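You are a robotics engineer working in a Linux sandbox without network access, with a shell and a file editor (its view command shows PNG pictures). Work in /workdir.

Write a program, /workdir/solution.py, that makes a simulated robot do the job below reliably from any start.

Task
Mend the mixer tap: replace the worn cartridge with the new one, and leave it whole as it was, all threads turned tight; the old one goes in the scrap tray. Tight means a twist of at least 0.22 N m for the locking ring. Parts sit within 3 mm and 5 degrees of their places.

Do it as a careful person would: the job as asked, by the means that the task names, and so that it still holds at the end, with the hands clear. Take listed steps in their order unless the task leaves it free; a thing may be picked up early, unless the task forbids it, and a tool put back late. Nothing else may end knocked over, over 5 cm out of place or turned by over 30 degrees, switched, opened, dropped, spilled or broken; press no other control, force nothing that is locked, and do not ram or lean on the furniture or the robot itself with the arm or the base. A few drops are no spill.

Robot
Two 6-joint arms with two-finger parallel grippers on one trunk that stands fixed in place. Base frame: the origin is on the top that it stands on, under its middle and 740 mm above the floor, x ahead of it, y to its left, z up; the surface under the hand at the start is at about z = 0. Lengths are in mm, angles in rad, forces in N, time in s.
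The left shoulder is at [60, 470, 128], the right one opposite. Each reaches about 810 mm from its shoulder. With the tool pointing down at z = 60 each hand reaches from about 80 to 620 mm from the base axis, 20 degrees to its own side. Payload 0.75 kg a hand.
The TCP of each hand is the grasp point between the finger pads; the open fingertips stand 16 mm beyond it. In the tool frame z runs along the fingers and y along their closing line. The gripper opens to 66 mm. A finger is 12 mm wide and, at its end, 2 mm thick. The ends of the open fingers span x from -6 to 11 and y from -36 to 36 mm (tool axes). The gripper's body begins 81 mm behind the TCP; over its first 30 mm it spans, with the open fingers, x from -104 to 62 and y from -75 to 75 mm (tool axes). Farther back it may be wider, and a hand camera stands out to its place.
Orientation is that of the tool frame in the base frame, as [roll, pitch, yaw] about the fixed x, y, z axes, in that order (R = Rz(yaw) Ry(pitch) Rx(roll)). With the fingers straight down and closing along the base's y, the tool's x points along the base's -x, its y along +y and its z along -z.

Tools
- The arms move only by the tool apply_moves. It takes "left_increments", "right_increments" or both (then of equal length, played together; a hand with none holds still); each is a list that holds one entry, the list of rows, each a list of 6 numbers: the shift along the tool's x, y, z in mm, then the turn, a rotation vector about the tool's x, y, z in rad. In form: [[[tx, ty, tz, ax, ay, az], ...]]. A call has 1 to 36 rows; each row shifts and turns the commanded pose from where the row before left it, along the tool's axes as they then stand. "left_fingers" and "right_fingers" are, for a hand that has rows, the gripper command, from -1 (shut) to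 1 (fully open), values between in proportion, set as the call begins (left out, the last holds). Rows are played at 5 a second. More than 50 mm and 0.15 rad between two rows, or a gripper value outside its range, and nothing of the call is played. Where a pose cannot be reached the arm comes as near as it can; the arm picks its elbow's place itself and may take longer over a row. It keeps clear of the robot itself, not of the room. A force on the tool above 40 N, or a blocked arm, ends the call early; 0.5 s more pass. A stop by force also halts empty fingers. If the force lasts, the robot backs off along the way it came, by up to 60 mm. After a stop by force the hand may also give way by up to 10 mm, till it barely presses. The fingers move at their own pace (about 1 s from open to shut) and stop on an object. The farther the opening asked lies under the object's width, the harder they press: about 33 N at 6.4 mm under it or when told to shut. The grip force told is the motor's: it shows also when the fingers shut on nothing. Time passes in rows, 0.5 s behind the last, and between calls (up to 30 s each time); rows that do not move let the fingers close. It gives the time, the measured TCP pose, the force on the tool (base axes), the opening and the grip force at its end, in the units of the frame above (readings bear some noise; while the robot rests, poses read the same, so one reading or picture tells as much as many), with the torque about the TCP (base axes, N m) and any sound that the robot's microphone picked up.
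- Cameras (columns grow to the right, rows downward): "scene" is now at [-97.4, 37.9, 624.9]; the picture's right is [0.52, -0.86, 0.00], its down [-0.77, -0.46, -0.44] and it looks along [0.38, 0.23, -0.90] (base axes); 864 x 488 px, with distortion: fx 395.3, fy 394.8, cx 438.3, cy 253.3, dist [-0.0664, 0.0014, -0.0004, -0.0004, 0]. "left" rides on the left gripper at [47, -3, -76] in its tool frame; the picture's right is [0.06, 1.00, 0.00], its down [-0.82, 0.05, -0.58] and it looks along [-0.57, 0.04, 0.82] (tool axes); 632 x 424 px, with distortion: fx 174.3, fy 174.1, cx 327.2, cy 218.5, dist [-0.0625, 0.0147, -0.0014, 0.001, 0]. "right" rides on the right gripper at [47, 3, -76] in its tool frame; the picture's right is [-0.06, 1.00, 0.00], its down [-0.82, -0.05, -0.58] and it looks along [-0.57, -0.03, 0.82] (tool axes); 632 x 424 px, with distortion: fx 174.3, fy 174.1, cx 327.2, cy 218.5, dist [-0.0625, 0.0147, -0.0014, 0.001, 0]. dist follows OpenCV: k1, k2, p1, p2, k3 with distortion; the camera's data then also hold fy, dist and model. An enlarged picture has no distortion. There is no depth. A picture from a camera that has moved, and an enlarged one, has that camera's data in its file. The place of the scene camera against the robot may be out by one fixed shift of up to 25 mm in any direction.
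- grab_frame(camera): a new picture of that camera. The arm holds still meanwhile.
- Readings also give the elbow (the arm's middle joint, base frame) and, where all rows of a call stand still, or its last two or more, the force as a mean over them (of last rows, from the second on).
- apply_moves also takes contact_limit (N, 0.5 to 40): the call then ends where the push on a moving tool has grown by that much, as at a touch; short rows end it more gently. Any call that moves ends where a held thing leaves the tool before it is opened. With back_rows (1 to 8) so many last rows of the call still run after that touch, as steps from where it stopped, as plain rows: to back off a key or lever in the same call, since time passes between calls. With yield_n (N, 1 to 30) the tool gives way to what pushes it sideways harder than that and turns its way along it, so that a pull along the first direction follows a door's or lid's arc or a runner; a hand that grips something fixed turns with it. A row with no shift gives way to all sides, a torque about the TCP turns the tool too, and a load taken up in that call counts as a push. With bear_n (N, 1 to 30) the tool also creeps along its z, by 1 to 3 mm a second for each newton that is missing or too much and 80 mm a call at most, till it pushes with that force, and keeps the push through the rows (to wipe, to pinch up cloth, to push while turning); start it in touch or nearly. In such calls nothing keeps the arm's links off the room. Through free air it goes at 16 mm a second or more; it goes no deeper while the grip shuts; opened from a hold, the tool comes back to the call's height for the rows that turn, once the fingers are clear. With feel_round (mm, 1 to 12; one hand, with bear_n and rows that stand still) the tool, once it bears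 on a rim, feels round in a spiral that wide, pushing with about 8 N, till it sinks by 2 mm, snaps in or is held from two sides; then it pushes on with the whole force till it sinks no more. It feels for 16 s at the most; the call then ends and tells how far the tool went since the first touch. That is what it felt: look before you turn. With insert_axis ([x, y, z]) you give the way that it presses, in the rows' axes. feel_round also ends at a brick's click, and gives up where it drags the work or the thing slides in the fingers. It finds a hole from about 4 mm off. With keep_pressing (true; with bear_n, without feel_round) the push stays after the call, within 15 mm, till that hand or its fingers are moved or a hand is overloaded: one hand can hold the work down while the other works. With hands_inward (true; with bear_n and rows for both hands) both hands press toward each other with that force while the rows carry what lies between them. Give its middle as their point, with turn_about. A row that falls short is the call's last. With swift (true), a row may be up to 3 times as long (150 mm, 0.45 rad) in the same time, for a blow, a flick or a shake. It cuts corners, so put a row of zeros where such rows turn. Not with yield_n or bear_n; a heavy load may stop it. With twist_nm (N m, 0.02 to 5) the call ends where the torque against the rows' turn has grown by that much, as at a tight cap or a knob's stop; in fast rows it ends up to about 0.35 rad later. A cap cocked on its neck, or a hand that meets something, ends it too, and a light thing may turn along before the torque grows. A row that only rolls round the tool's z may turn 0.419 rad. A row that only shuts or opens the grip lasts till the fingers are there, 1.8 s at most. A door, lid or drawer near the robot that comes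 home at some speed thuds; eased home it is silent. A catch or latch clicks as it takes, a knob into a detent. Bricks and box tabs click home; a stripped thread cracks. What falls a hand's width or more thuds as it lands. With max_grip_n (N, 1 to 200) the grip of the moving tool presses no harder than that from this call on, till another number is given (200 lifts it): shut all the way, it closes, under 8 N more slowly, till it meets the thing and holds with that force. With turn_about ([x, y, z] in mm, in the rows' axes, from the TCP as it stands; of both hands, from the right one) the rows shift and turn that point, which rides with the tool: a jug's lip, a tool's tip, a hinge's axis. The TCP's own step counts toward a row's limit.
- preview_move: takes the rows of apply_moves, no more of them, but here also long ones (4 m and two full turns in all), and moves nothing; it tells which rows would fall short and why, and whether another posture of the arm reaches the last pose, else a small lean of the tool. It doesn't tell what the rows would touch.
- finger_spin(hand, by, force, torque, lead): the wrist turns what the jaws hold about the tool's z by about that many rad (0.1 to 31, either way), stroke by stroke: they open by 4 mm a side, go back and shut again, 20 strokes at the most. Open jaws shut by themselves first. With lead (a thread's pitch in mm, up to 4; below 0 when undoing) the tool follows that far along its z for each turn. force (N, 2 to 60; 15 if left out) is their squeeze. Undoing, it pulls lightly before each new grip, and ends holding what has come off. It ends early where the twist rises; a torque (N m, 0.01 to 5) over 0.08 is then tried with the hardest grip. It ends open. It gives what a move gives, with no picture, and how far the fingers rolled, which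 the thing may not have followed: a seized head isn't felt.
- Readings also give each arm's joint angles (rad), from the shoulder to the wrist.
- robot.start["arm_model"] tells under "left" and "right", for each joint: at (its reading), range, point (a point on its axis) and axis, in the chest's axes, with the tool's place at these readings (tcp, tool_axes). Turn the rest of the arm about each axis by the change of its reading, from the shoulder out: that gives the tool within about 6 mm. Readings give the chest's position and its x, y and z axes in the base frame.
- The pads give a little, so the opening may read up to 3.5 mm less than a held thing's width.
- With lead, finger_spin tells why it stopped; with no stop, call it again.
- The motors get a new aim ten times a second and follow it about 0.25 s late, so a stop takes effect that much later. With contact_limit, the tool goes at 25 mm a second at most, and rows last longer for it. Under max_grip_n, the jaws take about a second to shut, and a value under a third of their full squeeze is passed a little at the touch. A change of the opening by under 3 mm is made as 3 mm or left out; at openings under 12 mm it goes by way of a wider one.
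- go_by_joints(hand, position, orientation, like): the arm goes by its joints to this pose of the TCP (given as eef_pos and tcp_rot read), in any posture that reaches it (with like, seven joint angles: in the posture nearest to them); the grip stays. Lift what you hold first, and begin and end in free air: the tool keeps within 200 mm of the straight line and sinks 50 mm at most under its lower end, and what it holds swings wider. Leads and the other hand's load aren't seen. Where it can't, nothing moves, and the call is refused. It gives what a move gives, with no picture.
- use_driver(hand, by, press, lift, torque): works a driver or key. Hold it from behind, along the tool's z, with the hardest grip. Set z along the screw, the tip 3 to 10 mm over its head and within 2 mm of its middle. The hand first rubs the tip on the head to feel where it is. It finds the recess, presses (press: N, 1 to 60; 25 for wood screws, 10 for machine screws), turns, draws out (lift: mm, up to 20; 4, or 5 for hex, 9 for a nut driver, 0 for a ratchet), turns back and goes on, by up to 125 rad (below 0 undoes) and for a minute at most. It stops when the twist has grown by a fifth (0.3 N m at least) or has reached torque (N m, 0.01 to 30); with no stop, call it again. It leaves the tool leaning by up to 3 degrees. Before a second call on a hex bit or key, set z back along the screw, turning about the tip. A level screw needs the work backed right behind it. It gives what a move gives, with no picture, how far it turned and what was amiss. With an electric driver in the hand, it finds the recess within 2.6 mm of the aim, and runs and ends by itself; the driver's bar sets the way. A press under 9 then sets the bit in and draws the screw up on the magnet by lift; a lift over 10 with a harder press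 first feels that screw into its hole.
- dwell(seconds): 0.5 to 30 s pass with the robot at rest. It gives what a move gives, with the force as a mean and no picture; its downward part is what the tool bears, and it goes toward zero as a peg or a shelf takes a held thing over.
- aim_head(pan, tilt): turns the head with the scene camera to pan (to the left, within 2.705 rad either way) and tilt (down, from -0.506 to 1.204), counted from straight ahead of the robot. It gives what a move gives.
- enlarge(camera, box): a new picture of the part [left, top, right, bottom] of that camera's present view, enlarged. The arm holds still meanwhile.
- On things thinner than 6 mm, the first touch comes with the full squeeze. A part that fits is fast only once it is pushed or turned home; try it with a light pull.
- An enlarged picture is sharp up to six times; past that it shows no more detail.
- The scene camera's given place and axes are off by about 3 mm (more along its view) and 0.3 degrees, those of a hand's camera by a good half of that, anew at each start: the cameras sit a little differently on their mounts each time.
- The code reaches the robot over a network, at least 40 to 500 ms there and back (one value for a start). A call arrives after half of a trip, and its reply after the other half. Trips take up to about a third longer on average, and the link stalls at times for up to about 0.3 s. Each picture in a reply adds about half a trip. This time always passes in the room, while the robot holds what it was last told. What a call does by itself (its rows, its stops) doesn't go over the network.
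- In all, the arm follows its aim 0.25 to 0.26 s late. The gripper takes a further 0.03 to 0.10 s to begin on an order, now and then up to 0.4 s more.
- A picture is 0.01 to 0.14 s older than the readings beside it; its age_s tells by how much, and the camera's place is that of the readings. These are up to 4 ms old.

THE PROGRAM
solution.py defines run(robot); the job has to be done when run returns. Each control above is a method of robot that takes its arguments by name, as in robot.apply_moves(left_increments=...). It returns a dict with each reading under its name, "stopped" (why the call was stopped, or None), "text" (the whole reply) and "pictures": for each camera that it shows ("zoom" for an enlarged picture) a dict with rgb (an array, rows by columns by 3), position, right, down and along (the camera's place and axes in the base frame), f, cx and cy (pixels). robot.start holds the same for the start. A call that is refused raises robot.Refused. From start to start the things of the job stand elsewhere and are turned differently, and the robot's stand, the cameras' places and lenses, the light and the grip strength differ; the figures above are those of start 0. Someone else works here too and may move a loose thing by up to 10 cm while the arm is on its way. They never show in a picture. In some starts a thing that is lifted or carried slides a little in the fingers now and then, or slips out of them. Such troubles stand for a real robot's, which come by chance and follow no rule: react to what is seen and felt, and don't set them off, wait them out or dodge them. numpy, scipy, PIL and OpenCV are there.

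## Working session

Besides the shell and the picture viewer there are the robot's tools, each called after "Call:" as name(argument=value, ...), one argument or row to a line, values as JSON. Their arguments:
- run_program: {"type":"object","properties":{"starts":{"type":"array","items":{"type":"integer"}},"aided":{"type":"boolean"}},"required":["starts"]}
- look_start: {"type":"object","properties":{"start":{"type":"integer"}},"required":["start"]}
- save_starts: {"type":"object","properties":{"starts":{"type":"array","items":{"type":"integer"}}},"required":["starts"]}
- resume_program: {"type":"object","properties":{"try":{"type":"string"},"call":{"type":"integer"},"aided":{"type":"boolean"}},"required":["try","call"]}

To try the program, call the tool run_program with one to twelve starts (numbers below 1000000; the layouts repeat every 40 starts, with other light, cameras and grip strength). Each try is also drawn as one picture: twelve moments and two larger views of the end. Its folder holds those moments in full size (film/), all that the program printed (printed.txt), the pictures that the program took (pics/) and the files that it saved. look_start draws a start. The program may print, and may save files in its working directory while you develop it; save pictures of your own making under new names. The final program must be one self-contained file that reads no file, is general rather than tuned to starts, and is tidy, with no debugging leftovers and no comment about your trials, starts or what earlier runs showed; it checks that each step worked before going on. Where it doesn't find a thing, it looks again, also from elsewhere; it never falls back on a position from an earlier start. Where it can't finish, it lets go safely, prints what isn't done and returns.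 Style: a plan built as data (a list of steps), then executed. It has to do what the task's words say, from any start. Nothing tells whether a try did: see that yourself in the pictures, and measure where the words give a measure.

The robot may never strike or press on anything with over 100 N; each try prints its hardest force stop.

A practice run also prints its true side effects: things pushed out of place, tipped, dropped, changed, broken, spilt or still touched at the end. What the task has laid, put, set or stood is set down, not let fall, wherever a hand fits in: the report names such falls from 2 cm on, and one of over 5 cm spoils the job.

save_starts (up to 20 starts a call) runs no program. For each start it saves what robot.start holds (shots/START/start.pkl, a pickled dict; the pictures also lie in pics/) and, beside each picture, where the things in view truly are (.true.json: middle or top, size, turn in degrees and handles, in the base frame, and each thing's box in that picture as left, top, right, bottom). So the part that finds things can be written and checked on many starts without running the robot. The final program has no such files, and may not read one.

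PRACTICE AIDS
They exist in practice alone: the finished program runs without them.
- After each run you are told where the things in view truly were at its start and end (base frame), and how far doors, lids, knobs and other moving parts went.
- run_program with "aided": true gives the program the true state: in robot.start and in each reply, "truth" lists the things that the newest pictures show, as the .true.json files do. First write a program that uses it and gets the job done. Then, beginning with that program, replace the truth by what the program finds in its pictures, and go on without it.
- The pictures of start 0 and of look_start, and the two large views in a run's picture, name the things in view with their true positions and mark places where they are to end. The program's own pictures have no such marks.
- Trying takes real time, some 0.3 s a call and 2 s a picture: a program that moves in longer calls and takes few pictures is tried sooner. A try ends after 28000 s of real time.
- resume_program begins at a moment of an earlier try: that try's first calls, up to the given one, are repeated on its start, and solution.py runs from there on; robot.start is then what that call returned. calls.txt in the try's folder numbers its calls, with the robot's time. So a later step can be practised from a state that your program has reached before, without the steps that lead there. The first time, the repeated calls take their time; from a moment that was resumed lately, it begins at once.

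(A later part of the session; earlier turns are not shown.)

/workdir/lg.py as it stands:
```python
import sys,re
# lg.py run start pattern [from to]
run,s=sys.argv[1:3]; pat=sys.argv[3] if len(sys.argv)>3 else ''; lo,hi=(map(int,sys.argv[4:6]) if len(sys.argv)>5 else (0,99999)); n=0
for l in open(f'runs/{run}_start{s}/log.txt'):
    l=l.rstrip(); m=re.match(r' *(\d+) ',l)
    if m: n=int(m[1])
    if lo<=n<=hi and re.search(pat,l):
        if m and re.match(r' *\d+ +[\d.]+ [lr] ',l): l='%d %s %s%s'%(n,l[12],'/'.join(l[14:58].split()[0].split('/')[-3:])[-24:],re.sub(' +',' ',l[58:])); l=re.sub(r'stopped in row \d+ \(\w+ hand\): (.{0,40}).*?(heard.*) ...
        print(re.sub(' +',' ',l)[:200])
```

Call:
run_program(
  starts=[257,259,261,262,263,264,265,266],
  aided=true,
)

```text
start 257: the program ran to its end; ended at 1245 s after 842 calls; force stops 0; side effects: mx lever was dropped, not set down; picture: runs/043_start257/film.png
truly, at the start (base frame, mm): new cartridge middle [58.0, 119.0, 34.0], turned 26.0 degrees; locking ring middle [170.0, -30.0, 141.0], turned -90.0 degrees; tap lever middle [170.0, 8.0, 177.0], turned -90.0 degrees; tray top [195.0, 278.0, 4.0], turned 31.0 degrees; scrap tray middle [195.0, 278.0, 13.0], turned 31.0 degrees
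truly, at the end (base frame, mm): new cartridge middle [0.0, 127.0, 34.0], turned -3.0 degrees; locking ring middle [170.0, -30.0, 141.0], turned -90.0 degrees; tap lever middle [170.0, 8.0, 177.0], turned -90.0 degrees; tray top [195.0, 278.0, 4.0], turned 31.0 degrees; scrap tray middle [195.0, 278.0, 13.0], turned 31.0 degrees
Trouble: the lever slipped out.
Trouble: the lever slipped out.
Trouble: the lever slipped out.
The tap is mended.
calls 842 clock 1245.0 real 1260 MB 384

start 259: the program ran to its end; ended at 1824 s after 1055 calls; force stops 0; side effects: mx lever was dropped, not set down; picture: runs/043_start259/film.png
truly, at the start (base frame, mm): new cartridge middle [30.0, 112.0, 34.0], turned 8.0 degrees; locking ring middle [170.0, -30.0, 141.0], turned -90.0 degrees; tap lever middle [170.0, 8.0, 177.0], turned -90.0 degrees; tray top [145.0, 229.0, 4.0], turned -75.0 degrees; scrap tray middle [145.0, 229.0, 13.0], turned -75.0 degrees; leaflet middle [369.0, 58.0, 133.0], turned -88.0 degrees
truly, at the end (base frame, mm): new cartridge middle [30.0, 112.0, 34.0], turned 8.0 degrees; locking ring middle [170.0, -30.0, 141.0], turned -90.0 degrees; tap lever middle [170.0, 8.0, 177.0], turned -90.0 degrees; tray top [143.0, 238.0, 4.0], turned -72.0 degrees; scrap tray middle [143.0, 238.0, 13.0], turned -72.0 degrees
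Trouble: the lever slipped out.
Trouble: the lever has fallen where it cannot be seen or reached.
Trouble: the lever slipped out.
Trouble: the lever slipped out.
Trouble: the lever slipped out.
Trouble: the lever has fallen where it cannot be seen or reached.
The tap is mended.
calls 1055 clock 1824.0 real 1771 MB 380

start 261: the program ran to its end; ended at 1507 s after 1107 calls; force stops 0; side effects: none; picture: runs/043_start261/film.png
truly, at the start (base frame, mm): new cartridge middle [35.0, 250.0, 34.0], turned 56.0 degrees; locking ring middle [170.0, -30.0, 141.0], turned -90.0 degrees; tap lever middle [170.0, 8.0, 177.0], turned -90.0 degrees; tray top [146.0, 249.0, 4.0], turned -103.0 degrees; scrap tray middle [146.0, 249.0, 13.0], turned -103.0 degrees
truly, at the end (base frame, mm): new cartridge middle [35.0, 250.0, 34.0], turned 56.0 degrees; locking ring middle [170.0, -30.0, 141.0], turned -90.0 degrees; tap lever middle [-41.0, -208.0, 17.0], turned 126.0 degrees; worn cartridge middle [170.0, -30.0, 146.0], turned -90.0 degrees; tray top [146.0, 249.0, 4.0], turned -103.0 degrees; scrap tray middle [146.0, 249.0, 13.0], turned -103.0 degrees; leaflet middle [369.0, -88.0, 133.0], turned -95.0 degrees
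Trouble: the lever slipped out.
Trouble: the lever slipped out.
Trouble: there is no room for the lever.
Trouble: there is no room for the lever.
Trouble: there is no room for the lever.
Trouble: there is no room for the lever.
Trouble: there is no room for the lever.
Not done: push the lever on; take the hands away.
calls 1107 clock 1507.2 real 1746 MB 398

start 262: the program ran to its end; ended at 4067 s after 2144 calls; force stops 0; side effects: mx lever was dropped, not set down; picture: runs/043_start262/film.png
truly, at the start (base frame, mm): new cartridge middle [151.0, 155.0, 34.0], turned -48.0 degrees; locking ring middle [320.0, 20.0, 141.0], turned -90.0 degrees; tap lever middle [320.0, 58.0, 177.0], turned -90.0 degrees; tray top [322.0, 299.0, 4.0], turned -81.0 degrees; scrap tray middle [322.0, 299.0, 13.0], turned -81.0 degrees
truly, at the end (base frame, mm): new cartridge middle [151.0, 155.0, 34.0], turned -48.0 degrees; locking ring middle [320.0, 20.0, 141.0], turned -90.0 degrees; tap lever middle [320.0, 58.0, 177.0], turned -90.0 degrees; tray top [322.0, 299.0, 4.0], turned -81.0 degrees; scrap tray middle [322.0, 299.0, 13.0], turned -81.0 degrees; shelf stud box middle [110.0, 670.0, 14.0], turned -172.0 degrees
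Trouble: the lever slipped out.
Trouble: the lever does not stay on its foot.
Trouble: the left arm cannot reach there.
Trouble: the lever does not stay on its foot.
Trouble: the left arm cannot reach there.
Trouble: the lever slipped out.
Trouble: the lever slipped out.
Trouble: the lever slipped out.
Trouble: the lever slipped out.
The tap is mended.
calls 2144 clock 4066.5 real 3953 MB 390

start 263: the program ran to its end; ended at 2129 s after 1184 calls; force stops 0; side effects: mx lever is still touched; picture: runs/043_start263/film.png
truly, at the start (base frame, mm): new cartridge middle [41.0, 232.0, 34.0], turned 155.0 degrees; locking ring middle [170.0, -30.0, 141.0], turned -90.0 degrees; tap lever middle [170.0, 8.0, 177.0], turned -90.0 degrees; tray top [204.0, 261.0, 4.0], turned -60.0 degrees; scrap tray middle [204.0, 261.0, 13.0], turned -60.0 degrees; leaflet middle [415.0, 114.0, 133.0], turned -95.0 degrees
truly, at the end (base frame, mm): new cartridge middle [41.0, 232.0, 34.0], turned 155.0 degrees; locking ring middle [170.0, -30.0, 141.0], turned -90.0 degrees; tap lever middle [51.0, -25.0, 29.0], turned 43.0 degrees; worn cartridge middle [170.0, -30.0, 146.0], turned -90.0 degrees; tray top [226.0, 271.0, 4.0], turned -70.0 degrees; scrap tray middle [226.0, 271.0, 13.0], turned -70.0 degrees; leaflet middle [415.0, 114.0, 133.0], turned -95.0 degrees
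Trouble: the lever slipped out.
Trouble: the lever slipped out.
Trouble: the lever has fallen where it cannot be seen or reached.
Trouble: the lever has fallen where it cannot be seen or reached.
Trouble: the lever has fallen where it cannot be seen or reached.
Trouble: the lever has fallen where it cannot be seen or reached.
Trouble: the lever has fallen where it cannot be seen or reached.
Not done: push the lever on; take the hands away.
calls 1184 clock 2128.5 real 2739 MB 380

start 264: the program ran to its end; ended at 1326 s after 813 calls; force stops 0; side effects: mx lever was dropped, not set down; picture: runs/043_start264/film.png
truly, at the start (base frame, mm): new cartridge middle [123.0, 109.0, 34.0], turned 38.0 degrees; locking ring middle [220.0, 20.0, 141.0], turned -90.0 degrees; tap lever middle [220.0, 58.0, 177.0], turned -90.0 degrees; tray top [212.0, 316.0, 4.0], turned -83.0 degrees; scrap tray middle [212.0, 316.0, 13.0], turned -83.0 degrees; leaflet middle [465.0, 127.0, 133.0], turned -93.0 degrees
truly, at the end (base frame, mm): new cartridge middle [113.0, 107.0, 34.0], turned 41.0 degrees; locking ring middle [220.0, 20.0, 141.0], turned -90.0 degrees; tap lever middle [220.0, 58.0, 177.0], turned -90.0 degrees; tray top [212.0, 316.0, 4.0], turned -83.0 degrees; scrap tray middle [212.0, 316.0, 13.0], turned -83.0 degrees; leaflet middle [478.0, 128.0, 133.0], turned -90.0 degrees
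Trouble: the lever slipped out.
Trouble: the lever slipped out.
Trouble: the lever slipped out.
Trouble: the lever slipped out.
The tap is mended.
calls 813 clock 1326.2 real 1284 MB 385

start 265: the program ran to its end; ended at 1694 s after 997 calls; force stops 2, the hardest at 46 N; side effects: none; picture: runs/043_start265/film.png
truly, at the start (base frame, mm): new cartridge middle [209.0, 85.0, 34.0], turned -120.0 degrees; locking ring middle [80.0, 180.0, 141.0], turned 90.0 degrees; tap lever middle [80.0, 142.0, 177.0], turned 90.0 degrees; tray top [293.0, -45.0, 4.0], turned 112.0 degrees; shelf stud box middle [290.0, -470.0, 14.0], turned 8.0 degrees
truly, at the end (base frame, mm): new cartridge middle [223.0, 95.0, 34.0], turned -123.0 degrees; locking ring middle [80.0, 180.0, 141.0], turned 90.0 degrees; tap lever middle [-22.0, 173.0, 23.0], turned 95.0 degrees; worn cartridge middle [80.0, 180.0, 146.0], turned 90.0 degrees; tray top [293.0, -45.0, 4.0], turned 112.0 degrees; shelf stud box middle [290.0, -470.0, 14.0], turned 8.0 degrees
Trouble: the lever slipped out.
Trouble: the lever slipped out.
Trouble: the lever slipped out.
Trouble: the lever has fallen where it cannot be seen or reached.
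Trouble: the left arm was stopped on its way (stopped in row 22 (left hand): the arm was blocked (hand on something outside); the commanded pose is now the measured one).
Trouble: the left arm was stopped on its way (stopped in row 18 (left hand): the force on the tool passed its limit at 46 N (the readings are from after the stop); the commanded pose is now the measured one).
Trouble: the left arm was stopped on its way (stopped in row 17 (left hand): the force on the tool passed its limit at 41 N (the readings are from after the stop); the commanded pose is now the measured one).
Not done: push the lever on; take the hands away.
calls 997 clock 1694.3 real 1668 MB 385

start 266: the program ran to its end; ended at 1504 s after 707 calls; force stops 0; side effects: mx lever was dropped, not set down; picture: runs/043_start266/film.png
truly, at the start (base frame, mm): new cartridge middle [195.0, 53.0, 34.0], turned 161.0 degrees; locking ring middle [80.0, 180.0, 141.0], turned 90.0 degrees; tap lever middle [80.0, 142.0, 177.0], turned 90.0 degrees; tray top [90.0, -126.0, 4.0], turned -6.0 degrees; shelf stud box middle [290.0, -470.0, 14.0], turned 8.0 degrees
truly, at the end (base frame, mm): new cartridge middle [195.0, 75.0, 34.0], turned -153.0 degrees; locking ring middle [80.0, 180.0, 141.0], turned 90.0 degrees; tap lever middle [176.0, 159.0, 17.0], turned 71.0 degrees; worn cartridge middle [80.0, 180.0, 146.0], turned 90.0 degrees; tray top [90.0, -126.0, 4.0], turned -6.0 degrees; shelf stud box middle [290.0, -470.0, 14.0], turned 8.0 degrees
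Trouble: the lever slipped out.
Trouble: the lever slipped out.
Trouble: the lever slipped out.
Trouble: the lever has fallen where it cannot be seen or reached.
Trouble: the lever has fallen where it cannot be seen or reached.
Trouble: the lever has fallen where it cannot be seen or reached.
Trouble: the lever has fallen where it cannot be seen or reached.
Not done: push the lever on; take the hands away.
calls 707 clock 1503.4 real 1402 MB 382
```

```bash
cd /workdir; ls; wc -l src/*; cat build.sh; cat fl.sh
```

```text
an1.py
an10.py
an11.py
an12.py
an13.py
an14.py
an15.py
an16.py
an17.py
an18.py
an19.py
an2.py
an20.py
an21.py
an22.py
an23.py
an24.py
an25.py
an26.py
an3.py
an4.py
an5.py
an6.py
an7.py
an8.py
an9.py
ba.py
ba2.py
base.py
build.sh
dev.py
dev_awk.py
dev_drop.py
dev_exp.py
dev_fall.py
dev_slip.py
dev_tail.py
dev_truth.py
ed.py
exp.py
fl.sh
g1.py
g2.py
g3.py
g4.py
lg.py
lib.py
mc.pkl
mc.py
mc2.pkl
mc2.py
mc3.log
mc3.py
mc4.py
mc5.pkl
mc5.py
model1.py
montage.py
names.py
off.py
pics
plot.py
rec.py
runs
sh1.py
shots
sl.py
solution.py
src
src_v1
src_v2
src_v3
src_v4
src_v5
src_v6
src_v7
src_v8
start0
survey.py
t1.py
t10.py
t11.py
t2.py
t3.py
t4.py
t5.py
t6.py
t7.py
t8.py
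t9.py
tw.py
v
    19 src/10_head.py
    94 src/20_poses.py
   396 src/30_hand.py
   193 src/40_view.py
    80 src/50_models.py
   144 src/55_calib.py
   175 src/57_parts.py
   186 src/58_match.py
   101 src/59_fallen.py
   100 src/60_table.py
   715 src/70_job.py
    38 src/80_plan.py
  2241 total
#!/bin/bash
# build.sh [extra files...]: solution.py = src + extras
cd /workdir; cat src/[1-8]*.py "$@" > solution.py; mkdir -p /tmp/b; (cd /tmp/b && python3 -c "import runpy; runpy.run_path('/workdir/solution.py')" && python3 /workdir/names.py /workdir/solution.py); wc -l solution.py
#!/bin/bash
python3 lg.py $1 $2 'DROP|TROUBLE|MAKESH|GRIP|out of reach|STOP|SEEN' $3 $4 | sed 's/recover\/stand_up\///; s/ near / /; s/ score / /; s/ q \[.*//; s/locking //; s/ cartridge//; s/ (. s)//; s/at \[[^]]*\] //; s/ low / /' | cut -c1-140 | awk '!($2=="SEEN3" && match($0,/\] (-[0-9.]+|0\.[01][0-9]) tilt/))' | awk '{k=$2 $3; if (k=="NOGRIP" && p==k) {c++} else {if (c) print "   ..." c " more"; c=0; print}; p=k}'
```

```bash
cd /workdir; cat src/70_job.py src/80_plan.py
```

```text
# ---------------------------------------------------------------- the job

TILTS = [0.0, 0.17, -0.17, 0.34, -0.34, 0.5, -0.5]
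PITCH = 2.0 / (2 * np.pi)           # of the ring's thread, per rad
THREAD = 6.0                        # the ring's way from the start of the thread to its seat
STROKE = 2.7                        # the last joint turns this far to either side on the ring
TIGHT = 0.48                        # N m as read: 0.22, the wrist's own friction and a margin


def best_first(options):
    """The things in pairs of a score and a thing, from the highest score down."""
    return [thing for _, thing in sorted(options, key=lambda option: -option[0])]


class Job:
    def __init__(self, robot):
        self.head = Head(robot)
        self.hands = [Hand(robot, side) for side in ("left", "right")]
        self.hands[0].other, self.hands[1].other = self.hands[::-1]
        self.hand = None            # the one that works at the tap
        self.tap = self.table = self.tray = None
        self.places = {}            # where the parts that are off the tap were last seen
        self.fallen = set()         # those of them that may not stand on their feet, ready to be picked

    def seat(self, part):
        return raised(self.tap, part.seat)

    def lose(self, part, pose):
        """Note that a part has fallen from about this pose."""
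        self.places[part] = upright([*pose[:2, 3], 0])
        self.fallen.add(part)

    # -- looking

    def spot(self, eye, part, near, reach):
        """The pose of a part that stands within reach of a place, as one camera sees it from where it is; or None."""
        rise, lean = (9, 0.01) if eye is self.hand else (24, 0.05)
        whole = eye.look() if reach > 150 else eye.look(part.bounds(near, reach))
        for guess in Match(whole, part).candidates(near, reach, 3):
            pose = Match(eye.look(part.bounds(guess, 25)), part).standing(guess, 8, rise, lean)
            if pose is not None:
                return pose
        return None

    def over(self, hand, place, wrists, back=0):
        """Poses that the hand can go to, with its last joint at these angles, to look down on a place from about that far back."""
        for wrist in wrists:
            options = []
            for distance, berth in product((back, 0), (165, 210)):
                toward = placed(upright(place, hand.yaw_for(place, wrist)), [distance, 0, 0])[:2] - hand.chain.shoulder
                near = hand.chain.shoulder + unit(toward) * np.clip(length(toward), 250, 520)
                near = POST + unit(near - POST) * max(length(near - POST), berth)
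                if hand.distance(near) < 560:
                    height = max(TRAVEL + self.table.hurdle(near), place[2] + 62)
                    options.append(pointing_down([*near, height], hand.yaw_for(near, wrist)))
            options.sort(key=lambda tool: tool[2, 3] > TRAVEL + 40)
            yield from islice((tool for tool in options if clearance(tool, 66, self.table.fixed) > 10 and hand.way_to(tool)), 1)

    def lookouts(self, hand, part):
        """Poses of the hand from which a part may be seen, each with a place and a reach to search."""
        if part in self.places:
            near = self.places[part]
            for grip in islice(self.grips(hand, part, near), 1):
                yield backed(grip, TRAVEL - 20 - grip[2, 3]), near, 125
        seen = self.spot(self.head, part, self.tap, 450)
        places = [pose[:3, 3] for pose in (seen, self.places.get(part)) if pose is not None]
        for place in places + [self.tap[:3, 3], *around(self.tap[:3, 3], 200)[::2]]:
            for tool in self.over(hand, place, (np.pi - 0.3, 1, -1)):
                yield tool, upright([*place[:2], 0]), 220

    def search(self, hand, part):
        for tool, near, reach in self.lookouts(hand, part):
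            hand.travel(tool, TRAVEL)
            pose = self.spot(hand, part, near, reach)
            if pose is not None:
                self.places[part] = pose if hand is self.hand or near[2, 3] > 20 else hand.level_by(pose)
                return
        self.fallen.add(part)
        raise Trouble("the %s is not to be found" % part.name)

    def see_on_tap(self, part, wrist=None):
        """The pose of a part on the tap in the frame of its seat, or None. With a wrist angle, the hand goes there first."""
        hand, seat = self.hand, self.seat(part)
        for change in (0, 1.0):
            if wrist is not None or change:
                wrist = hand.angles[5] if wrist is None else wrist
                tool = part.grip_at(seat, self.yaw_on_tap(wrist - change * np.sign(wrist + 0.01)))
                hand.travel(part.above(tool, 12), TRAVEL if length((hand.tool - seat)[:2, 3]) > 15 else 0)
            pose = Match(hand.look(part.bounds(raised(seat, 8), 18)), part).standing(raised(seat, 9), 3, 15)
            if pose is not None:
                return inverse(seat) @ pose
        return None

    def is_on_tap(self, part):
        """Whether a part is on the tap. If it left the fingers there, this is looked at."""
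        if part not in self.places:
            return True
        if self.hand.part is part or length((self.places[part] - self.tap)[:2, 3]) > 40:
            return False
        self.use(self.hand)
        self.hand.fingers(part.opening)
        self.hand.travel(pointing_down([*self.tap[:2, 3], TRAVEL + 5], self.hand.yaw_for(self.tap[:2, 3], 0)), TRAVEL)
        if self.see_on_tap(part) is None:
            return False
        del self.places[part]
        self.fallen.discard(part)
        return True

    def is_seated(self, part, play):
        """Whether a part is seen on the tap, the right way round and no more than play over its seat."""
        seen = self.see_on_tap(part, None if length((self.hand.tool - self.tap)[:2, 3]) < 15 else 0)
        if seen is None:
            self.lose(part, self.tap)
            return False
        return seen[2, 3] < play and (part is not LEVER or abs(yaw_of(seen)) < 0.065)

    def check_hold(self, hand):
        """Measure how the part lies in the fingers now. False if that cannot be seen."""
        part = hand.part
        for margin in (12, 30):
            pose = Match(hand.look(part.bounds(hand.tool @ hand.held, margin)), part).in_fingers(hand.tool, hand.held)
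            if pose is not None:
                hand.held = inverse(hand.tool) @ pose
                return True
            hand.feel_hold()
        return False

    def see_tray(self, views):
        for view in views:
            tray = find_tray(view, self.tap, 600) if self.tray is None else find_tray(view, self.tray, 160)
            if tray is not None:
                self.tray = tray
                return True
        return False

    def see_tray_under(self, hand):
        view = hand.look()
        if hand.part is not None:
            view.cover(balls_at(hand.tool @ hand.held, hand.part.balls))
        return self.see_tray([view])

    # -- choosing

    def obstacles(self, but):
        loose = [balls_at(pose, part.balls) for part, pose in self.places.items() if part is not but]
        return np.vstack([self.table.fixed, *loose])

    def grips(self, hand, part, pose):
        """The tool poses in which the hand can take a part from where it stands, the best first."""
        obstacles, found = self.obstacles(part), []
        obstacles = obstacles[(length(obstacles[:, :2] - pose[:2, 3]) < 260) & (obstacles[:, 2] > pose[2, 3] - 15)]
        obstacles = np.vstack([obstacles, [0, 0, -1e3, 0]])
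        for tilt in TILTS:
            for yaw in part.grip_yaws:
                grip = part.grip_at(pose, yaw, tilt)
                gap = min(clearance(grip, part.opening, obstacles), 22,
                          10 + rod_clearance(placed(pose, [0, 0, 2 * part.radius]), -grip[:3, 2], part.radius, obstacles))
                wrist = wrapped(yaw_of(grip) - hand.yaw_for(grip[:2, 3], 0))
                if gap > 0 and abs(wrist) < 2.95:
                    useless = part is LEVER and not self.seats(part, inverse(grip) @ pose)
                    found.append((gap - part.tilt_cost * abs(tilt) - abs(wrist) - 6 * part.blindness(yaw) - 15 * useless, grip))
        return (grip for grip in best_first(found) if hand.gets_to(grip))

    def can_take(self, hand, part):
        self.use(hand)
        return next(self.grips(hand, part, self.places[part]), None) is not None

    def parking(self, part, hands):
        """Free places on the table that these hands reach, the best first."""
        self.table.update(self.head.survey())
        obstacles, nearest = (self.obstacles(None), 300) if part in self.fallen else (self.obstacles(part), 220)
        places = self.table.plan.points[::4, ::4].reshape(-1, 3)
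        room = np.minimum(self.table.room(places), cKDTree(obstacles[:, :2]).query(places[:, :2])[0] - 25)
        score = np.minimum(room, 95) - 0.1 * length(places - self.tap[:3, 3]) - 0.3 * np.maximum(200 - length(places[:, :2] - POST), 0)
        score -= 0.5 * self.table.hurdle(places) + 0.2 * self.table.hurdle((places + self.tap[:3, 3]) / 2)
        for distance in (hand.distance(places) for hand in hands):
            score -= 0.2 * np.maximum(distance - 430, 0) + np.maximum(nearest - distance, 0)
            score -= 1e3 * ((distance < 220) | (distance > 565) | (room < 45))
        return [places[k] for k in np.argsort(-score)[:60] if score[k] > -500]

    def tray_places(self):
        """Places on the tray's floor, from its middle outward."""
        return placed(self.tray, sorted(([x, y, 0] for x in span(30, 15) for y in span(12, 12)), key=length))

    def in_tray(self, place, margin):
        return self.tray is not None and bool(np.all(np.abs(placed(inverse(self.tray), place)[:2]) < TRAY - margin))

    def is_scrapped(self, pose):
        return self.in_tray(placed(pose, WORN.middle), 15)

    def stance(self, hand, part, held, places, landing=None):
        """The best pose for putting down a part, held like this, at the first of these places that has room for it."""
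        obstacles, landing = self.obstacles(part), part.landing(held) if landing is None else landing
        nearest, lean = cKDTree(obstacles[:, :2]), lean_of(landing)
        for least, place in product((12, 3), places):
            found = []
            for wrist in np.arange(-2.4, 2.5, 0.4):
                pose = upright(place, hand.yaw_for(place, wrist) - yaw_of(landing @ inverse(held))) @ landing
                tool, own = pose @ inverse(held), balls_at(pose, part.balls)
                gap = min(clearance(tool, part.opening, obstacles), rod_clearance(place, [0, 0, 1], part.radius, obstacles) + 4, 40)
                if place[2] == 0:
                    gap = min(gap, (self.table.room(own) - own[:, 3]).min(), (nearest.query(own[:, :2])[0] - own[:, 3] - 25).min())
                if gap > least:
                    handy = pose[:2, 2] @ unit(hand.chain.shoulder - place[:2])     # lying with its top toward the arm
                    found.append((gap + 20 * handy - 2 * abs(wrist - hand.angles[5]) - abs(wrist), pose))
            lying = lean > 1 and least > 3      # it has to be taken up again, in a better grip
            for pose in best_first(found)[:3 if lying else None]:
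                if hand.gets_to(pose @ inverse(held)) and (not lying or self.fallen_grip(self.hand, part, pose, part.pinches, lean - 0.5)):
                    return pose
        return None

    def yaw_on_tap(self, wrist):
        """The tool's yaw against the tap when the last joint stands at wrist."""
        return self.hand.yaw_for(self.tap[:2, 3], wrist) - yaw_of(self.tap)

    def seats(self, part, held):
        """The poses on the tap to which the hand can bring a part that it holds like this."""
        if part is RING:
            yaws = [self.yaw_on_tap(STROKE) - yaw_of(inverse(held))] if held[2, 2] < -0.992 else []
        else:
            yaws = [0] if part is LEVER else [0, np.pi]
        seats = [self.seat(part) @ upright([0, 0, 0], yaw) for yaw in yaws]
        return [seat for seat in seats if all(self.hand.reaches(raised(seat, z) @ inverse(held)) for z in (0, part.clear / 2 - 2.5))]

    # -- handling

    def use(self, hand):
        """Get a hand ready for work: empty, with its camera measured and the other hand out of its way."""
        hand.other.withdraw()
        if hand.part is not None:
            self.put_aside(hand, [hand])
        if not hand.measured:
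            Calibration(hand).add_fingers(hand.look())

    def grasp(self, hand, part, pose, grip):
        """From just above a part at a pose, go down to a grip and shut the fingers."""
        hand.settle(part.above(grip, 8), 0.8)
        if hand.lower(grip, 4, slanting=True):
            if hand.tool[2, 3] > grip[2, 3] + 5:
                raise Trouble("the fingers met something at the %s" % part.name)
            grip = at_height(grip, hand.tool[2, 3] + 2)
        for _ in range(4):
            hand.settle(grip, 0.8, 1.3)
            excess = hand.fingers(0) - part.width
            if abs(excess) < 2.5:
                hand.held, hand.girth = inverse(hand.tool) @ pose, part.width
                return
            if hand.width < 4:
                break
            hand.fingers(part.opening)
            grip = backed(grip, 2 * np.sign(excess))        # the parts are wider toward the foot
        raise Trouble("the fingers missed the %s" % part.name)

    def let_go(self, hand, part):
        hand.fingers(max(part.opening, hand.width + 20))
        hand.part = None
        hand.move(part.above(hand.tool, 12), 6)

    def carry(self, hand, pose):
        """Take the carried part to a pose, and see there how it lies in the fingers."""
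        hand.travel(pose @ inverse(hand.held), TRAVEL + max(0, hand.held[2, 3] - 62))
        return self.check_hold(hand)

    def set_down(self, hand, pose):
        """Stand the carried part, which hangs over a pose, there. One that counts as fallen is left however it lands."""
        part, doubt = hand.part, 24 if hand.part in self.fallen else 10
        hand.move(raised(pose, doubt + 2) @ inverse(hand.held), 6)
        hand.settle(raised(pose, doubt) @ inverse(hand.held), 1.5, 3)
        swings = length(inverse(hand.held)[:2, 3]) > 30         # held by its arm, the lever gives way and no touch is felt
        touched = hand.lower(raised(pose, -4 if swings else -doubt - 2) @ inverse(hand.held), 2)
        if part not in self.fallen and (not touched or (hand.tool @ hand.held)[2, 3] > pose[2, 3] + doubt - 2):
            self.fallen.add(part)
            raise Trouble("the %s did not come down on its foot" % part.name)
        hand.press(0)
        self.places[part] = upright([*(hand.tool @ hand.held)[:2, 3], pose[2, 3]], yaw_of(hand.tool @ hand.held))
        self.let_go(hand, part)

    def put_aside(self, hand, hands, landing=None):
        pose = self.stance(hand, hand.part, hand.held, self.parking(hand.part, hands), landing)
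        if pose is None:
< truncated lines 281-443 >
...2:
                turn = min(np.clip(left - 1.8, 0.15, 0.9), before + STROKE, 0.04 + max(turned, 0))
                hand.roll(turn, 3, PITCH * turn, twist_nm=0.6)
            else:
                hand.roll(0.02)
            turned += before - hand.angles[5]
        raise Trouble("the locking ring does not get tight")

    def free_hands(self):
        """After trouble: put down what is carried, open the fingers and lift the hands."""
        for hand in self.hands:
            if hand.part is not None and not hand.holds():
                if hand.width > 4:
                    hand.lower(at_height(hand.tool, 30), 3)
                self.lose(hand.part, hand.tool)
                hand.part = None
            if hand.part is not None:
                hand.move(backed(hand.tool, np.clip(TRAVEL - 15 - hand.tool[2, 3], 0, 60)), 4)
                self.put_aside(hand, [hand])
            if hand.tool[2, 3] < TRAVEL - 5:
                hand.press(0)
                hand.fingers(min(hand.width + 20, 66))
                hand.move(backed(hand.tool, TRAVEL - hand.tool[2, 3]), 8)

    # -- fallen parts

    def likely_places(self, part):
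        """Where the middle of a fallen part may lie: on the tap, where the table has changed, where the head does not see."""
        fall = self.places.get(part, self.tap)[:3, 3] * [1, 1, 0]
        if length(fall - self.tap[:3, 3]) < 70:
            yield placed(self.seat(part), [0, 0, 15 + MIDDLE])
        self.finish()
        views = self.head.survey()
        self.see_tray(views)
        known = [(other, self.seat(other)) for other in (LEVER, RING)] + [item for item in self.places.items() if item[0] is not part]
        for view, (other, pose) in product(views, known):
            view.cover(balls_at(pose, other.balls))
        eye, patches = views[0].pose[:3, 3], sorted(self.table.newcomers(views), key=lambda patch: length(patch - fall))[:7]
        for patch in patches + [eye + (fall - eye) * eye[2] / (eye[2] - height) for height in (20, 130)]:
            for floor, side in ((0, 1), (BLOCK_TOP, -1)):
                place = np.r_[(patch + (eye - patch) * (floor + MIDDLE) / eye[2])[:2], floor + MIDDLE]
                if side * (np.abs(placed(inverse(self.tap), place)[:2]) - BLOCK).max() > -12:
                    yield place

    def see_fallen(self, hand, part, place):
        """The sighting of a part that lies near a place, or None."""
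        self.use(hand)
        hand.fingers(66)
        sighting = Sighting(part, place, 15 if is_perched(place) else 3 if hand is self.hand else 8)
        for tool in self.over(hand, place, (-2.1, 0, 2.1), 10 if is_perched(place) else 70):
            hand.travel(tool, TRAVEL)
            sighting.add(hand, 45)
        return sighting if len(sighting.views) > 1 and sighting.settle(45) else None

    def sightings(self, part):
        """Sightings of a fallen part, each with the hand that made it. The second hand comes if the first one cannot take it."""
        for place in self.likely_places(part):
            for hand in (hand for hand in (self.hand, self.hand.other) if hand.distance(place) < 590):
                sighting = self.see_fallen(hand, part, place)
                if sighting is None:
                    break
                yield hand, sighting

    def fallen_grip(self, hand, part, pose, pinches, most_lean=4.0):
        """The best pose in which the hand can take a fallen part, so that it is put down with little lean, and its pinch; or None."""
        floor, middle, found = part.lowest(pose), placed(pose, part.middle), []
        obstacles = self.obstacles(part) if self.tray is None else np.vstack([self.obstacles(part), balls_at(self.tray, RIM_BALLS)])
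        gaps = length(obstacles[:, :3] - middle) - obstacles[:, 3]
        obstacles = obstacles[(gaps > 25 * is_perched(middle)) & (gaps < 300) & (obstacles[:, 2] > floor - 15)]
        obstacles = np.vstack([obstacles, [0, 0, -1e3, 0]])
        for pinch in pinches:
            in_the_way = np.vstack([obstacles, balls_at(pose, pinch.spurs)])
            for tool in pinch.tools[(pose @ pinch.tools)[:, 2, 2] < -np.cos(0.87 if hand is self.hand else 0.35)]:
                grip = pose @ tool
                if hand_height(grip) < floor + 1:
                    continue
                landing = part.landing(inverse(tool)) if pinch in part.pinches else raised(pose, -floor)
                lean, height = lean_of(landing), placed(landing, part.middle)[2]
                gap = min(clearance(grip, pinch.opening, in_the_way), hand_height(grip) - floor, hand_height(landing @ tool), 5)
                if gap > 0.5 and lean < most_lean and height < max(LOW_MIDDLE, middle[2] - floor + 1):
                    slant, cramped = np.pi - lean_of(grip), max(260 - hand.distance(backed(grip, 150)[:3, 3]), 0)
                    awkward = 2 * slant + 6 * abs(grip[2, 1]) + 0.3 * cramped + 0.15 * height - 0.4 * pinch.width
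                    found.append((gap - 12 * lean - awkward, (grip, pinch)))
        for grip, pinch in best_first(found):
            start = backed(grip, 55)
            if all(clearance(raised(start, z), 66, obstacles) > 5 for z in range(0, 200, 40)):
                if hand.reaches(grip, 0.08) and hand.gets_to(grip) and hand.way_to(start):
                    return grip, pinch
        return None

    def close_in(self, hand, sighting):
        """Go to a fallen part and look again. Gives the grip and pinch for it; None if it is out of reach or not there after all."""
        part = sighting.part
        for _ in range(3):
            pose = sighting.pose
            hold = self.fallen_grip(hand, part, pose, part.pinches) or self.fallen_grip(hand, part, pose, part.makeshifts)
            if hold is None:
                break
            grip, pinch = hold
            hand.travel(backed(grip, 55), TRAVEL)
            sighting.place = np.r_[placed(pose, part.middle)[:2], sighting.place[2]]
            sighting.add(hand, 20)
            if not sighting.settle(20):
                break
            if part.alike(sighting.pose[:3, :3], pose[:3, :3]):
                point = placed(grip, [0, 0, pinch.short])
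                return frame(placed(sighting.pose @ inverse(pose), point) - point) @ grip, pinch
        return None

    def turn_over(self, hand, sighting):
        """Take a fallen part and put it down on its foot, or else so that it lies better. False if it is out of reach."""
        hold = self.close_in(hand, sighting)
        if hold is None:
            return False
        part, pose, (grip, pinch) = sighting.part, sighting.pose, hold
        hand.fingers(pinch.opening)
        hand.move(backed(grip, 45))
        hand.settle(backed(grip, 40), 1.0)
        if not hand.lower(grip, 3, slanting=True):
            hand.settle(grip, 1.0)
        hand.press(0)
        hand.part, hand.held, hand.girth = part, inverse(hand.tool) @ pose, pinch.width - 2
        hand.feel_hold()
        if is_perched(sighting.place):
            hand.move(raised(hand.tool, 40), 3)
        else:
            hand.move(raised(hand.tool, 10), 3)
            hand.move(backed(hand.tool, 50))
        as_it_lay = frame([0, 0, pose[2, 3] - part.lowest(pose)], pose[:3, :3])
        self.put_aside(hand, [self.hand, hand], None if pinch in part.pinches else as_it_lay)
        return True

    def stand_up(self, part):
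        """Find a fallen part and handle it till it is seen to stand on its foot. The worn cartridge may also lie in the tray."""
        for _ in range(7):
            for hand, sighting in self.sightings(part):
                pose = sighting.pose
                if pose[2, 2] > 0.97 and not is_perched(sighting.place):
                    self.places[part] = upright([*pose[:2, 3], sighting.place[2] - MIDDLE], yaw_of(pose))
                    if self.can_take(hand, part):
                        return self.fallen.remove(part)
                if part is WORN and self.is_scrapped(pose):
                    self.places[part] = pose
                    return self.fallen.remove(part)
                if self.turn_over(hand, sighting):
                    break
            else:
                raise Trouble("the %s has fallen where it cannot be seen or reached" % part.name)
        raise Trouble("the %s does not stay on its foot" % part.name)

    # -- the steps of the plan

    def find_tap(self):
        views = self.head.survey()
        self.tap, score = max(map(find_block, views), key=lambda sighting: sighting[1])
        if score < 0.85:
            raise Trouble("the tap is not in sight")
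        hub = placed(self.tap, [0, 0, HUB_TOP])
        close = self.head.look(around(hub, 70))
        mark = find_mark(close, hub, 70)
        if mark is not None:
            self.tap = at_height(mark_pose(close, mark, HUB_TOP), 0)
        able = [hand for hand in self.hands if hand.distance(hub) <= max(REACH + 20, hand.other.distance(hub))]
        goal = self.tray if self.see_tray(views) else self.tap
        self.hand = min(able, key=lambda hand: hand.distance(goal[:3, 3]))

    def calibrate(self):
        self.finish()
        hand, calibration, overviews = self.hand, Calibration(self.hand), self.head.survey()
        calibration.origin = self.tap
        for wrist, aside, height in [(0, 0, 255), (-2.1, 20, 236), (0, 20, 236), (2.1, 20, 236),
                                     (1, 0, 250), (-1, 10, 250), (2.8, 0, 240)]:
            middle = calibration.tap[:3, 3]
            yaw = hand.yaw_for(middle, wrist)
            hand.travel(pointing_down(middle + rotation([0, 0, yaw]) @ [-aside / 2, aside, height], yaw), height)
            if not calibration.fingers:
                calibration.add_fingers(hand.look())
            calibration.add_tap(hand.look(np.vstack([around(middle + [0, 0, BLOCK_TOP], 105), around(middle + [0, 0, HUB_TOP], 30)])))
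            if calibration.agreeing() >= 4:
                break
        else:
            raise Trouble("the pictures of the tap do not agree")
        if hand.distance(calibration.tap[:3, 3]) > max(REACH, hand.other.distance(calibration.tap[:3, 3])):
            self.hand = hand.other
            raise Trouble("the tap is too far for the %s arm" % hand.side)
        self.head.shift = calibration.tap[:3, 3] - self.tap[:3, 3]
        for view in overviews:
            view.pose = frame(self.head.shift) @ view.pose
        self.tap = calibration.tap
        self.table = Table(overviews, self.tap, self.hands)
        hand.hurdle = hand.other.hurdle = self.table.hurdle

    def find_new(self):
        pose = self.spot(self.hand, NEW, self.tap, 260)
        if pose is None:
            self.search(self.hand, NEW)
        else:
            self.places[NEW] = pose

    def remove(self, part):
        if self.is_on_tap(part):
            self.take_off(part)
        elif part in self.fallen:
            self.stand_up(part)
        if self.hand.part is part:
            self.put_aside(self.hand, [self.hand])

    def scrap_worn(self):
        if self.tray is None and not self.see_tray(self.head.survey()):
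            raise Trouble("the scrap tray is not in sight")
        for _ in range(5):
            if WORN in self.fallen and not self.is_on_tap(WORN):
                self.stand_up(WORN)
                if self.is_scrapped(self.places[WORN]):
                    return
            plain = inverse(WORN.grip_at(np.eye(4), 0))
            able = [hand for hand in (self.hand, self.hand.other) if self.stance(hand, WORN, plain, self.tray_places()) is not None]
            if not able:
                raise Trouble("the scrap tray cannot be reached")
            hand = able[0]
            self.fetch(hand, WORN)
            pose = self.stance(hand, WORN, hand.held, self.tray_places())
            if pose is None:
                raise Trouble("the scrap tray cannot be reached in this grip")
            self.carry(hand, raised(pose, 45))
            if not self.see_tray_under(hand):
                hand.move(at_height(hand.tool, TRAVEL - 10))
                if not self.see_tray_under(hand):
                    self.see_tray(self.head.survey())
            elif self.in_tray(pose[:3, 3], 32):
                self.set_down(hand, pose)
                self.see_tray_under(hand)
                if self.is_scrapped(self.places[WORN]):
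                    return
        raise Trouble("the worn cartridge is not in the scrap tray")

    def fit_new(self):
        hand = self.hand
        if self.is_on_tap(NEW) and self.is_seated(NEW, 4.5):
            return
        tool = self.bring_over(NEW)
        hand.lower(raised(tool, 1), 2, 10)
        self.push(7)
        if hand.tool[2, 3] > tool[2, 3] + 5.5:
            raise Trouble("the new cartridge does not go in")
        self.leave_on_tap(NEW, 4.5)

    def fit_ring(self):
        hand = self.hand
        if self.is_on_tap(RING) and self.is_seated(RING, 1.5):
            rise = self.grip_on_tap(RING, STROKE)
        else:
            tool, rise = self.bring_over(RING), THREAD
            hand.lower(tool, 2.5, 6)
            if hand.tool[2, 3] > tool[2, 3] + THREAD + 4:
                raise Trouble("the locking ring does not go over the cartridge")
            hand.part = None
            del self.places[RING]
        self.tighten(rise)
        self.leave_on_tap(RING, 1.5)

    def fit_lever(self):
        tool = self.bring_over(LEVER)
        self.hand.lower(raised(tool, 2), 2.5, 10)
        if not self.push(33):
            raise Trouble("the lever does not snap on")
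        self.leave_on_tap(LEVER, 2)

    def finish(self):
        for hand in self.hands:
            hand.withdraw()


PLAN = [
    ("find the tap", Job.find_tap),
    ("measure the arm against the tap", Job.calibrate),
    ("find the new cartridge", Job.find_new),
    ("pull the lever off and put it aside", Job.remove, LEVER),
    ("unscrew the locking ring and put it aside", Job.remove, RING),
    ("pull the worn cartridge out and put it in the scrap tray", Job.scrap_worn),
    ("put the new cartridge in", Job.fit_new),
    ("screw the locking ring tight", Job.fit_ring),
    ("push the lever on", Job.fit_lever),
    ("take the hands away", Job.finish),
]
ATTEMPTS = 4


def attempt(robot, action, *arguments):
    """Do an action. False, with the reason printed, if it ran into trouble."""
    try:
        action(*arguments)
        return True
    except (Trouble, robot.Refused, ValueError) as trouble:
        print("Trouble: %s." % trouble)
        return False


def run(robot):
    job = Job(robot)
    for number, (_, step, *arguments) in enumerate(PLAN):
        for _ in range(ATTEMPTS):
            if attempt(robot, step, job, *arguments):
                break
            attempt(robot, job.free_hands)
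        else:
            attempt(robot, job.free_hands)
            attempt(robot, job.finish)
            print("Not done: %s." % "; ".join(name for name, *_ in PLAN[number:]))
            return
    print("The tap is mended.")
```

```bash
cd /workdir; sed -n 275,448p src/70_job.py
```

```text
        self.places[part] = upright([*(hand.tool @ hand.held)[:2, 3], pose[2, 3]], yaw_of(hand.tool @ hand.held))
        self.let_go(hand, part)

    def put_aside(self, hand, hands, landing=None):
        pose = self.stance(hand, hand.part, hand.held, self.parking(hand.part, hands), landing)
        if pose is None:
            raise Trouble("there is no room for the %s" % hand.part.name)
        self.carry(hand, raised(pose, 30))
        self.set_down(hand, pose)

    def pick(self, hand, part):
        """Find a part and lift it. False if it has to be looked for again or stands out of this hand's reach."""
        self.use(hand)
        hand.fingers(part.opening)
        self.search(hand, part)
        pose = self.places[part]
        grip = next(self.grips(hand, part, pose), None)
        if grip is None:
            return False
        high = backed(grip, TRAVEL - 20 - grip[2, 3])
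        hand.travel(high, 0 if length((high - hand.tool)[:2, 3]) < 20 else TRAVEL)
        hand.move(part.above(grip, 16))
        seen = Match(hand.look(part.bounds(pose, 18)), part).standing(pose, 9, 6, 0.01 if hand is self.hand else 0.03)
        if seen is None:
            hand.move(high)
            return False
        self.places[part] = seen
        turn = wrapped(yaw_of(seen) - yaw_of(pose)) if part is LEVER else 0
        self.grasp(hand, part, seen, upright(seen[:3, 3], turn) @ frame(-pose[:3, 3]) @ grip)
        hand.part = part
        hand.move(backed(hand.tool, 8), 3)
        hand.move(backed(hand.tool, 30 if abs(grip[2, 2]) > 0.995 else 110))
        self.check_hold(hand)
        return True

    def fetch(self, hand, part):
        """Get a part into this hand from wherever it is, by way of the other hand if need be."""
        other = hand.other
        for _ in range(8):
            if hand.part is part:
                return
            if other.part is part:
                self.put_aside(other, self.hands)
            elif self.is_on_tap(part):
                self.take_off(part)
            elif part in self.fallen:
                self.stand_up(part)
            elif not self.can_take(hand, part) and self.can_take(other, part):
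                self.pick(other, part)
            elif not self.pick(hand, part) and not any(self.can_take(each, part) for each in (hand, other)):
                self.fallen.add(part)
        raise Trouble("the %s cannot be picked up" % part.name)

    def grip_on_tap(self, part, wrist):
        """Take hold of a part on the tap, with the last joint as near to wrist as may be. Gives its height over its seat."""
        hand = self.hand
        self.use(hand)
        hand.fingers(part.opening)

        def wrist_for(yaw):
            """The wrist angle that suits the part when it is turned by yaw."""
            return wrist if part is RING else wrist + wrapped(yaw - self.yaw_on_tap(wrist), np.pi)

        seen = self.see_on_tap(part, wrist_for(0))
        if seen is None:
            raise Trouble("the %s is not to be seen on the tap" % part.name)
        pose = self.seat(part) @ upright([0, 0, seen[2, 3]], yaw_of(seen))
        grip = part.grip_at(at_height(self.tap, pose[2, 3]), self.yaw_on_tap(wrist_for(yaw_of(seen))))
        if length(difference(part.above(grip, 12), hand.tool)[3:]) > 0.1:
            hand.travel(part.above(grip, 12), 0)
        self.grasp(hand, part, pose, grip)
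        return seen[2, 3]

    def take_new_hold(self, wrist, rise):
        """Open, swing the last joint round and take hold of the ring, which stands that far over its seat, again."""
        hand, pose = self.hand, raised(self.seat(RING), rise)
        hand.press(0)
        hand.fingers(RING.opening)
        hand.roll(hand.angles[5] - wrist, pace=0.41)
        hand.settle(RING.grip_at(pose, self.yaw_on_tap(wrist)), 1.0, 2.0)
        if abs(hand.fingers(0) - RING.width) > 3:
            raise Trouble("the fingers missed the locking ring")
        hand.held = inverse(hand.tool) @ pose

    def pull_loose(self, part):
        hand = self.hand
        self.grip_on_tap(part, 0)
        level = hand.tool[2, 3]
        for force in np.arange(1, 30, 1.5):
            hand.press(-force)
            if hand.tool[2, 3] > level + 2.5:
                return
        raise Trouble("the %s does not come off" % part.name)

    def unscrew(self):
        hand = self.hand
        rise = self.grip_on_tap(RING, -STROKE)
        for _ in range(8):
            start = hand.angles[5]
            for _ in range(3):
                turn = min(STROKE - hand.angles[5], 2 * STROKE / 3)
                hand.roll(-turn, 0, -PITCH * turn)
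            rise = min(rise + PITCH * (hand.angles[5] - start), THREAD)
            if rise > THREAD - 0.6:
                level = hand.tool[2, 3]
                hand.move(raised(hand.tool, 8), 3)
                if hand.tool[2, 3] > level + 4.5:
                    return
            self.take_new_hold(-STROKE, rise)
        raise Trouble("the locking ring does not come off")

    def take_off(self, part):
        """Loosen a part and lift it clear of the tap."""
        hand = self.hand
        if part is RING:
            self.unscrew()
        else:
            self.pull_loose(part)
        hand.part, self.places[part] = part, self.tap
        clear = upright([*self.tap[:2, 3], part.seat + part.clear], yaw_of(hand.tool @ hand.held))
        if not any(hand.move(clear @ inverse(hand.held), 3) for _ in range(3)):
            raise Trouble("the %s is stuck on the tap" % part.name)
        self.check_hold(hand)

    def bring_over(self, part):
        """Fetch a part and hold it exactly over its seat, just clear of the tap. Gives the tool's pose for the seated part."""
        hand, gap = self.hand, part.clear - 5
        for _ in range(3):
            self.fetch(hand, part)
            seats = self.seats(part, hand.held)
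            if seats:
                break
            self.put_aside(hand, [hand])
        else:
            raise Trouble("the %s cannot be brought to its seat in this grip" % part.name)
        seat = min(seats, key=lambda seat: abs(hand.true.solve(seat @ inverse(hand.held))[5]))
        if not self.carry(hand, raised(seat, gap + 6)):
            raise Trouble("it cannot be seen how the %s lies in the fingers" % part.name)
        hand.settle(raised(seat, gap) @ inverse(hand.held), 0.4)
        return seat @ inverse(hand.held)

    def push(self, most):
        """Push harder and harder. True as soon as the part is heard to snap in."""
        hand, snapped = self.hand, False
        for force in np.arange(3, most + 1, 2):
            hand.press(force)
            snapped = "snap" in hand.heard
            if snapped:
                break
        hand.press(0)
        return snapped

    def leave_on_tap(self, part, play):
        self.places.pop(part, None)
        self.let_go(self.hand, part)
        if not self.is_seated(part, play):
            raise Trouble("the %s does not sit right" % part.name)

    def tighten(self, rise):
        """Turn the ring, which stands that far over its seat, down till the twist is there."""
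        hand, turned = self.hand, 0.0
        for _ in range(150):
            if -hand.twist > TIGHT:
                return hand.press(0)
            left = rise / PITCH - turned
            if hand.angles[5] < 0.1 - STROKE or length((hand.tool - self.tap)[:2, 3]) > 3.5:
                self.take_new_hold(STROKE, max(left, 0) * PITCH)
            before = hand.angles[5]
            if -hand.twist < 0.2:
                turn = min(np.clip(left - 1.8, 0.15, 0.9), before + STROKE, 0.04 + max(turned, 0))
                hand.roll(turn, 3, PITCH * turn, twist_nm=0.6)
            else:
                hand.roll(0.02)
            turned += before - hand.angles[5]
```

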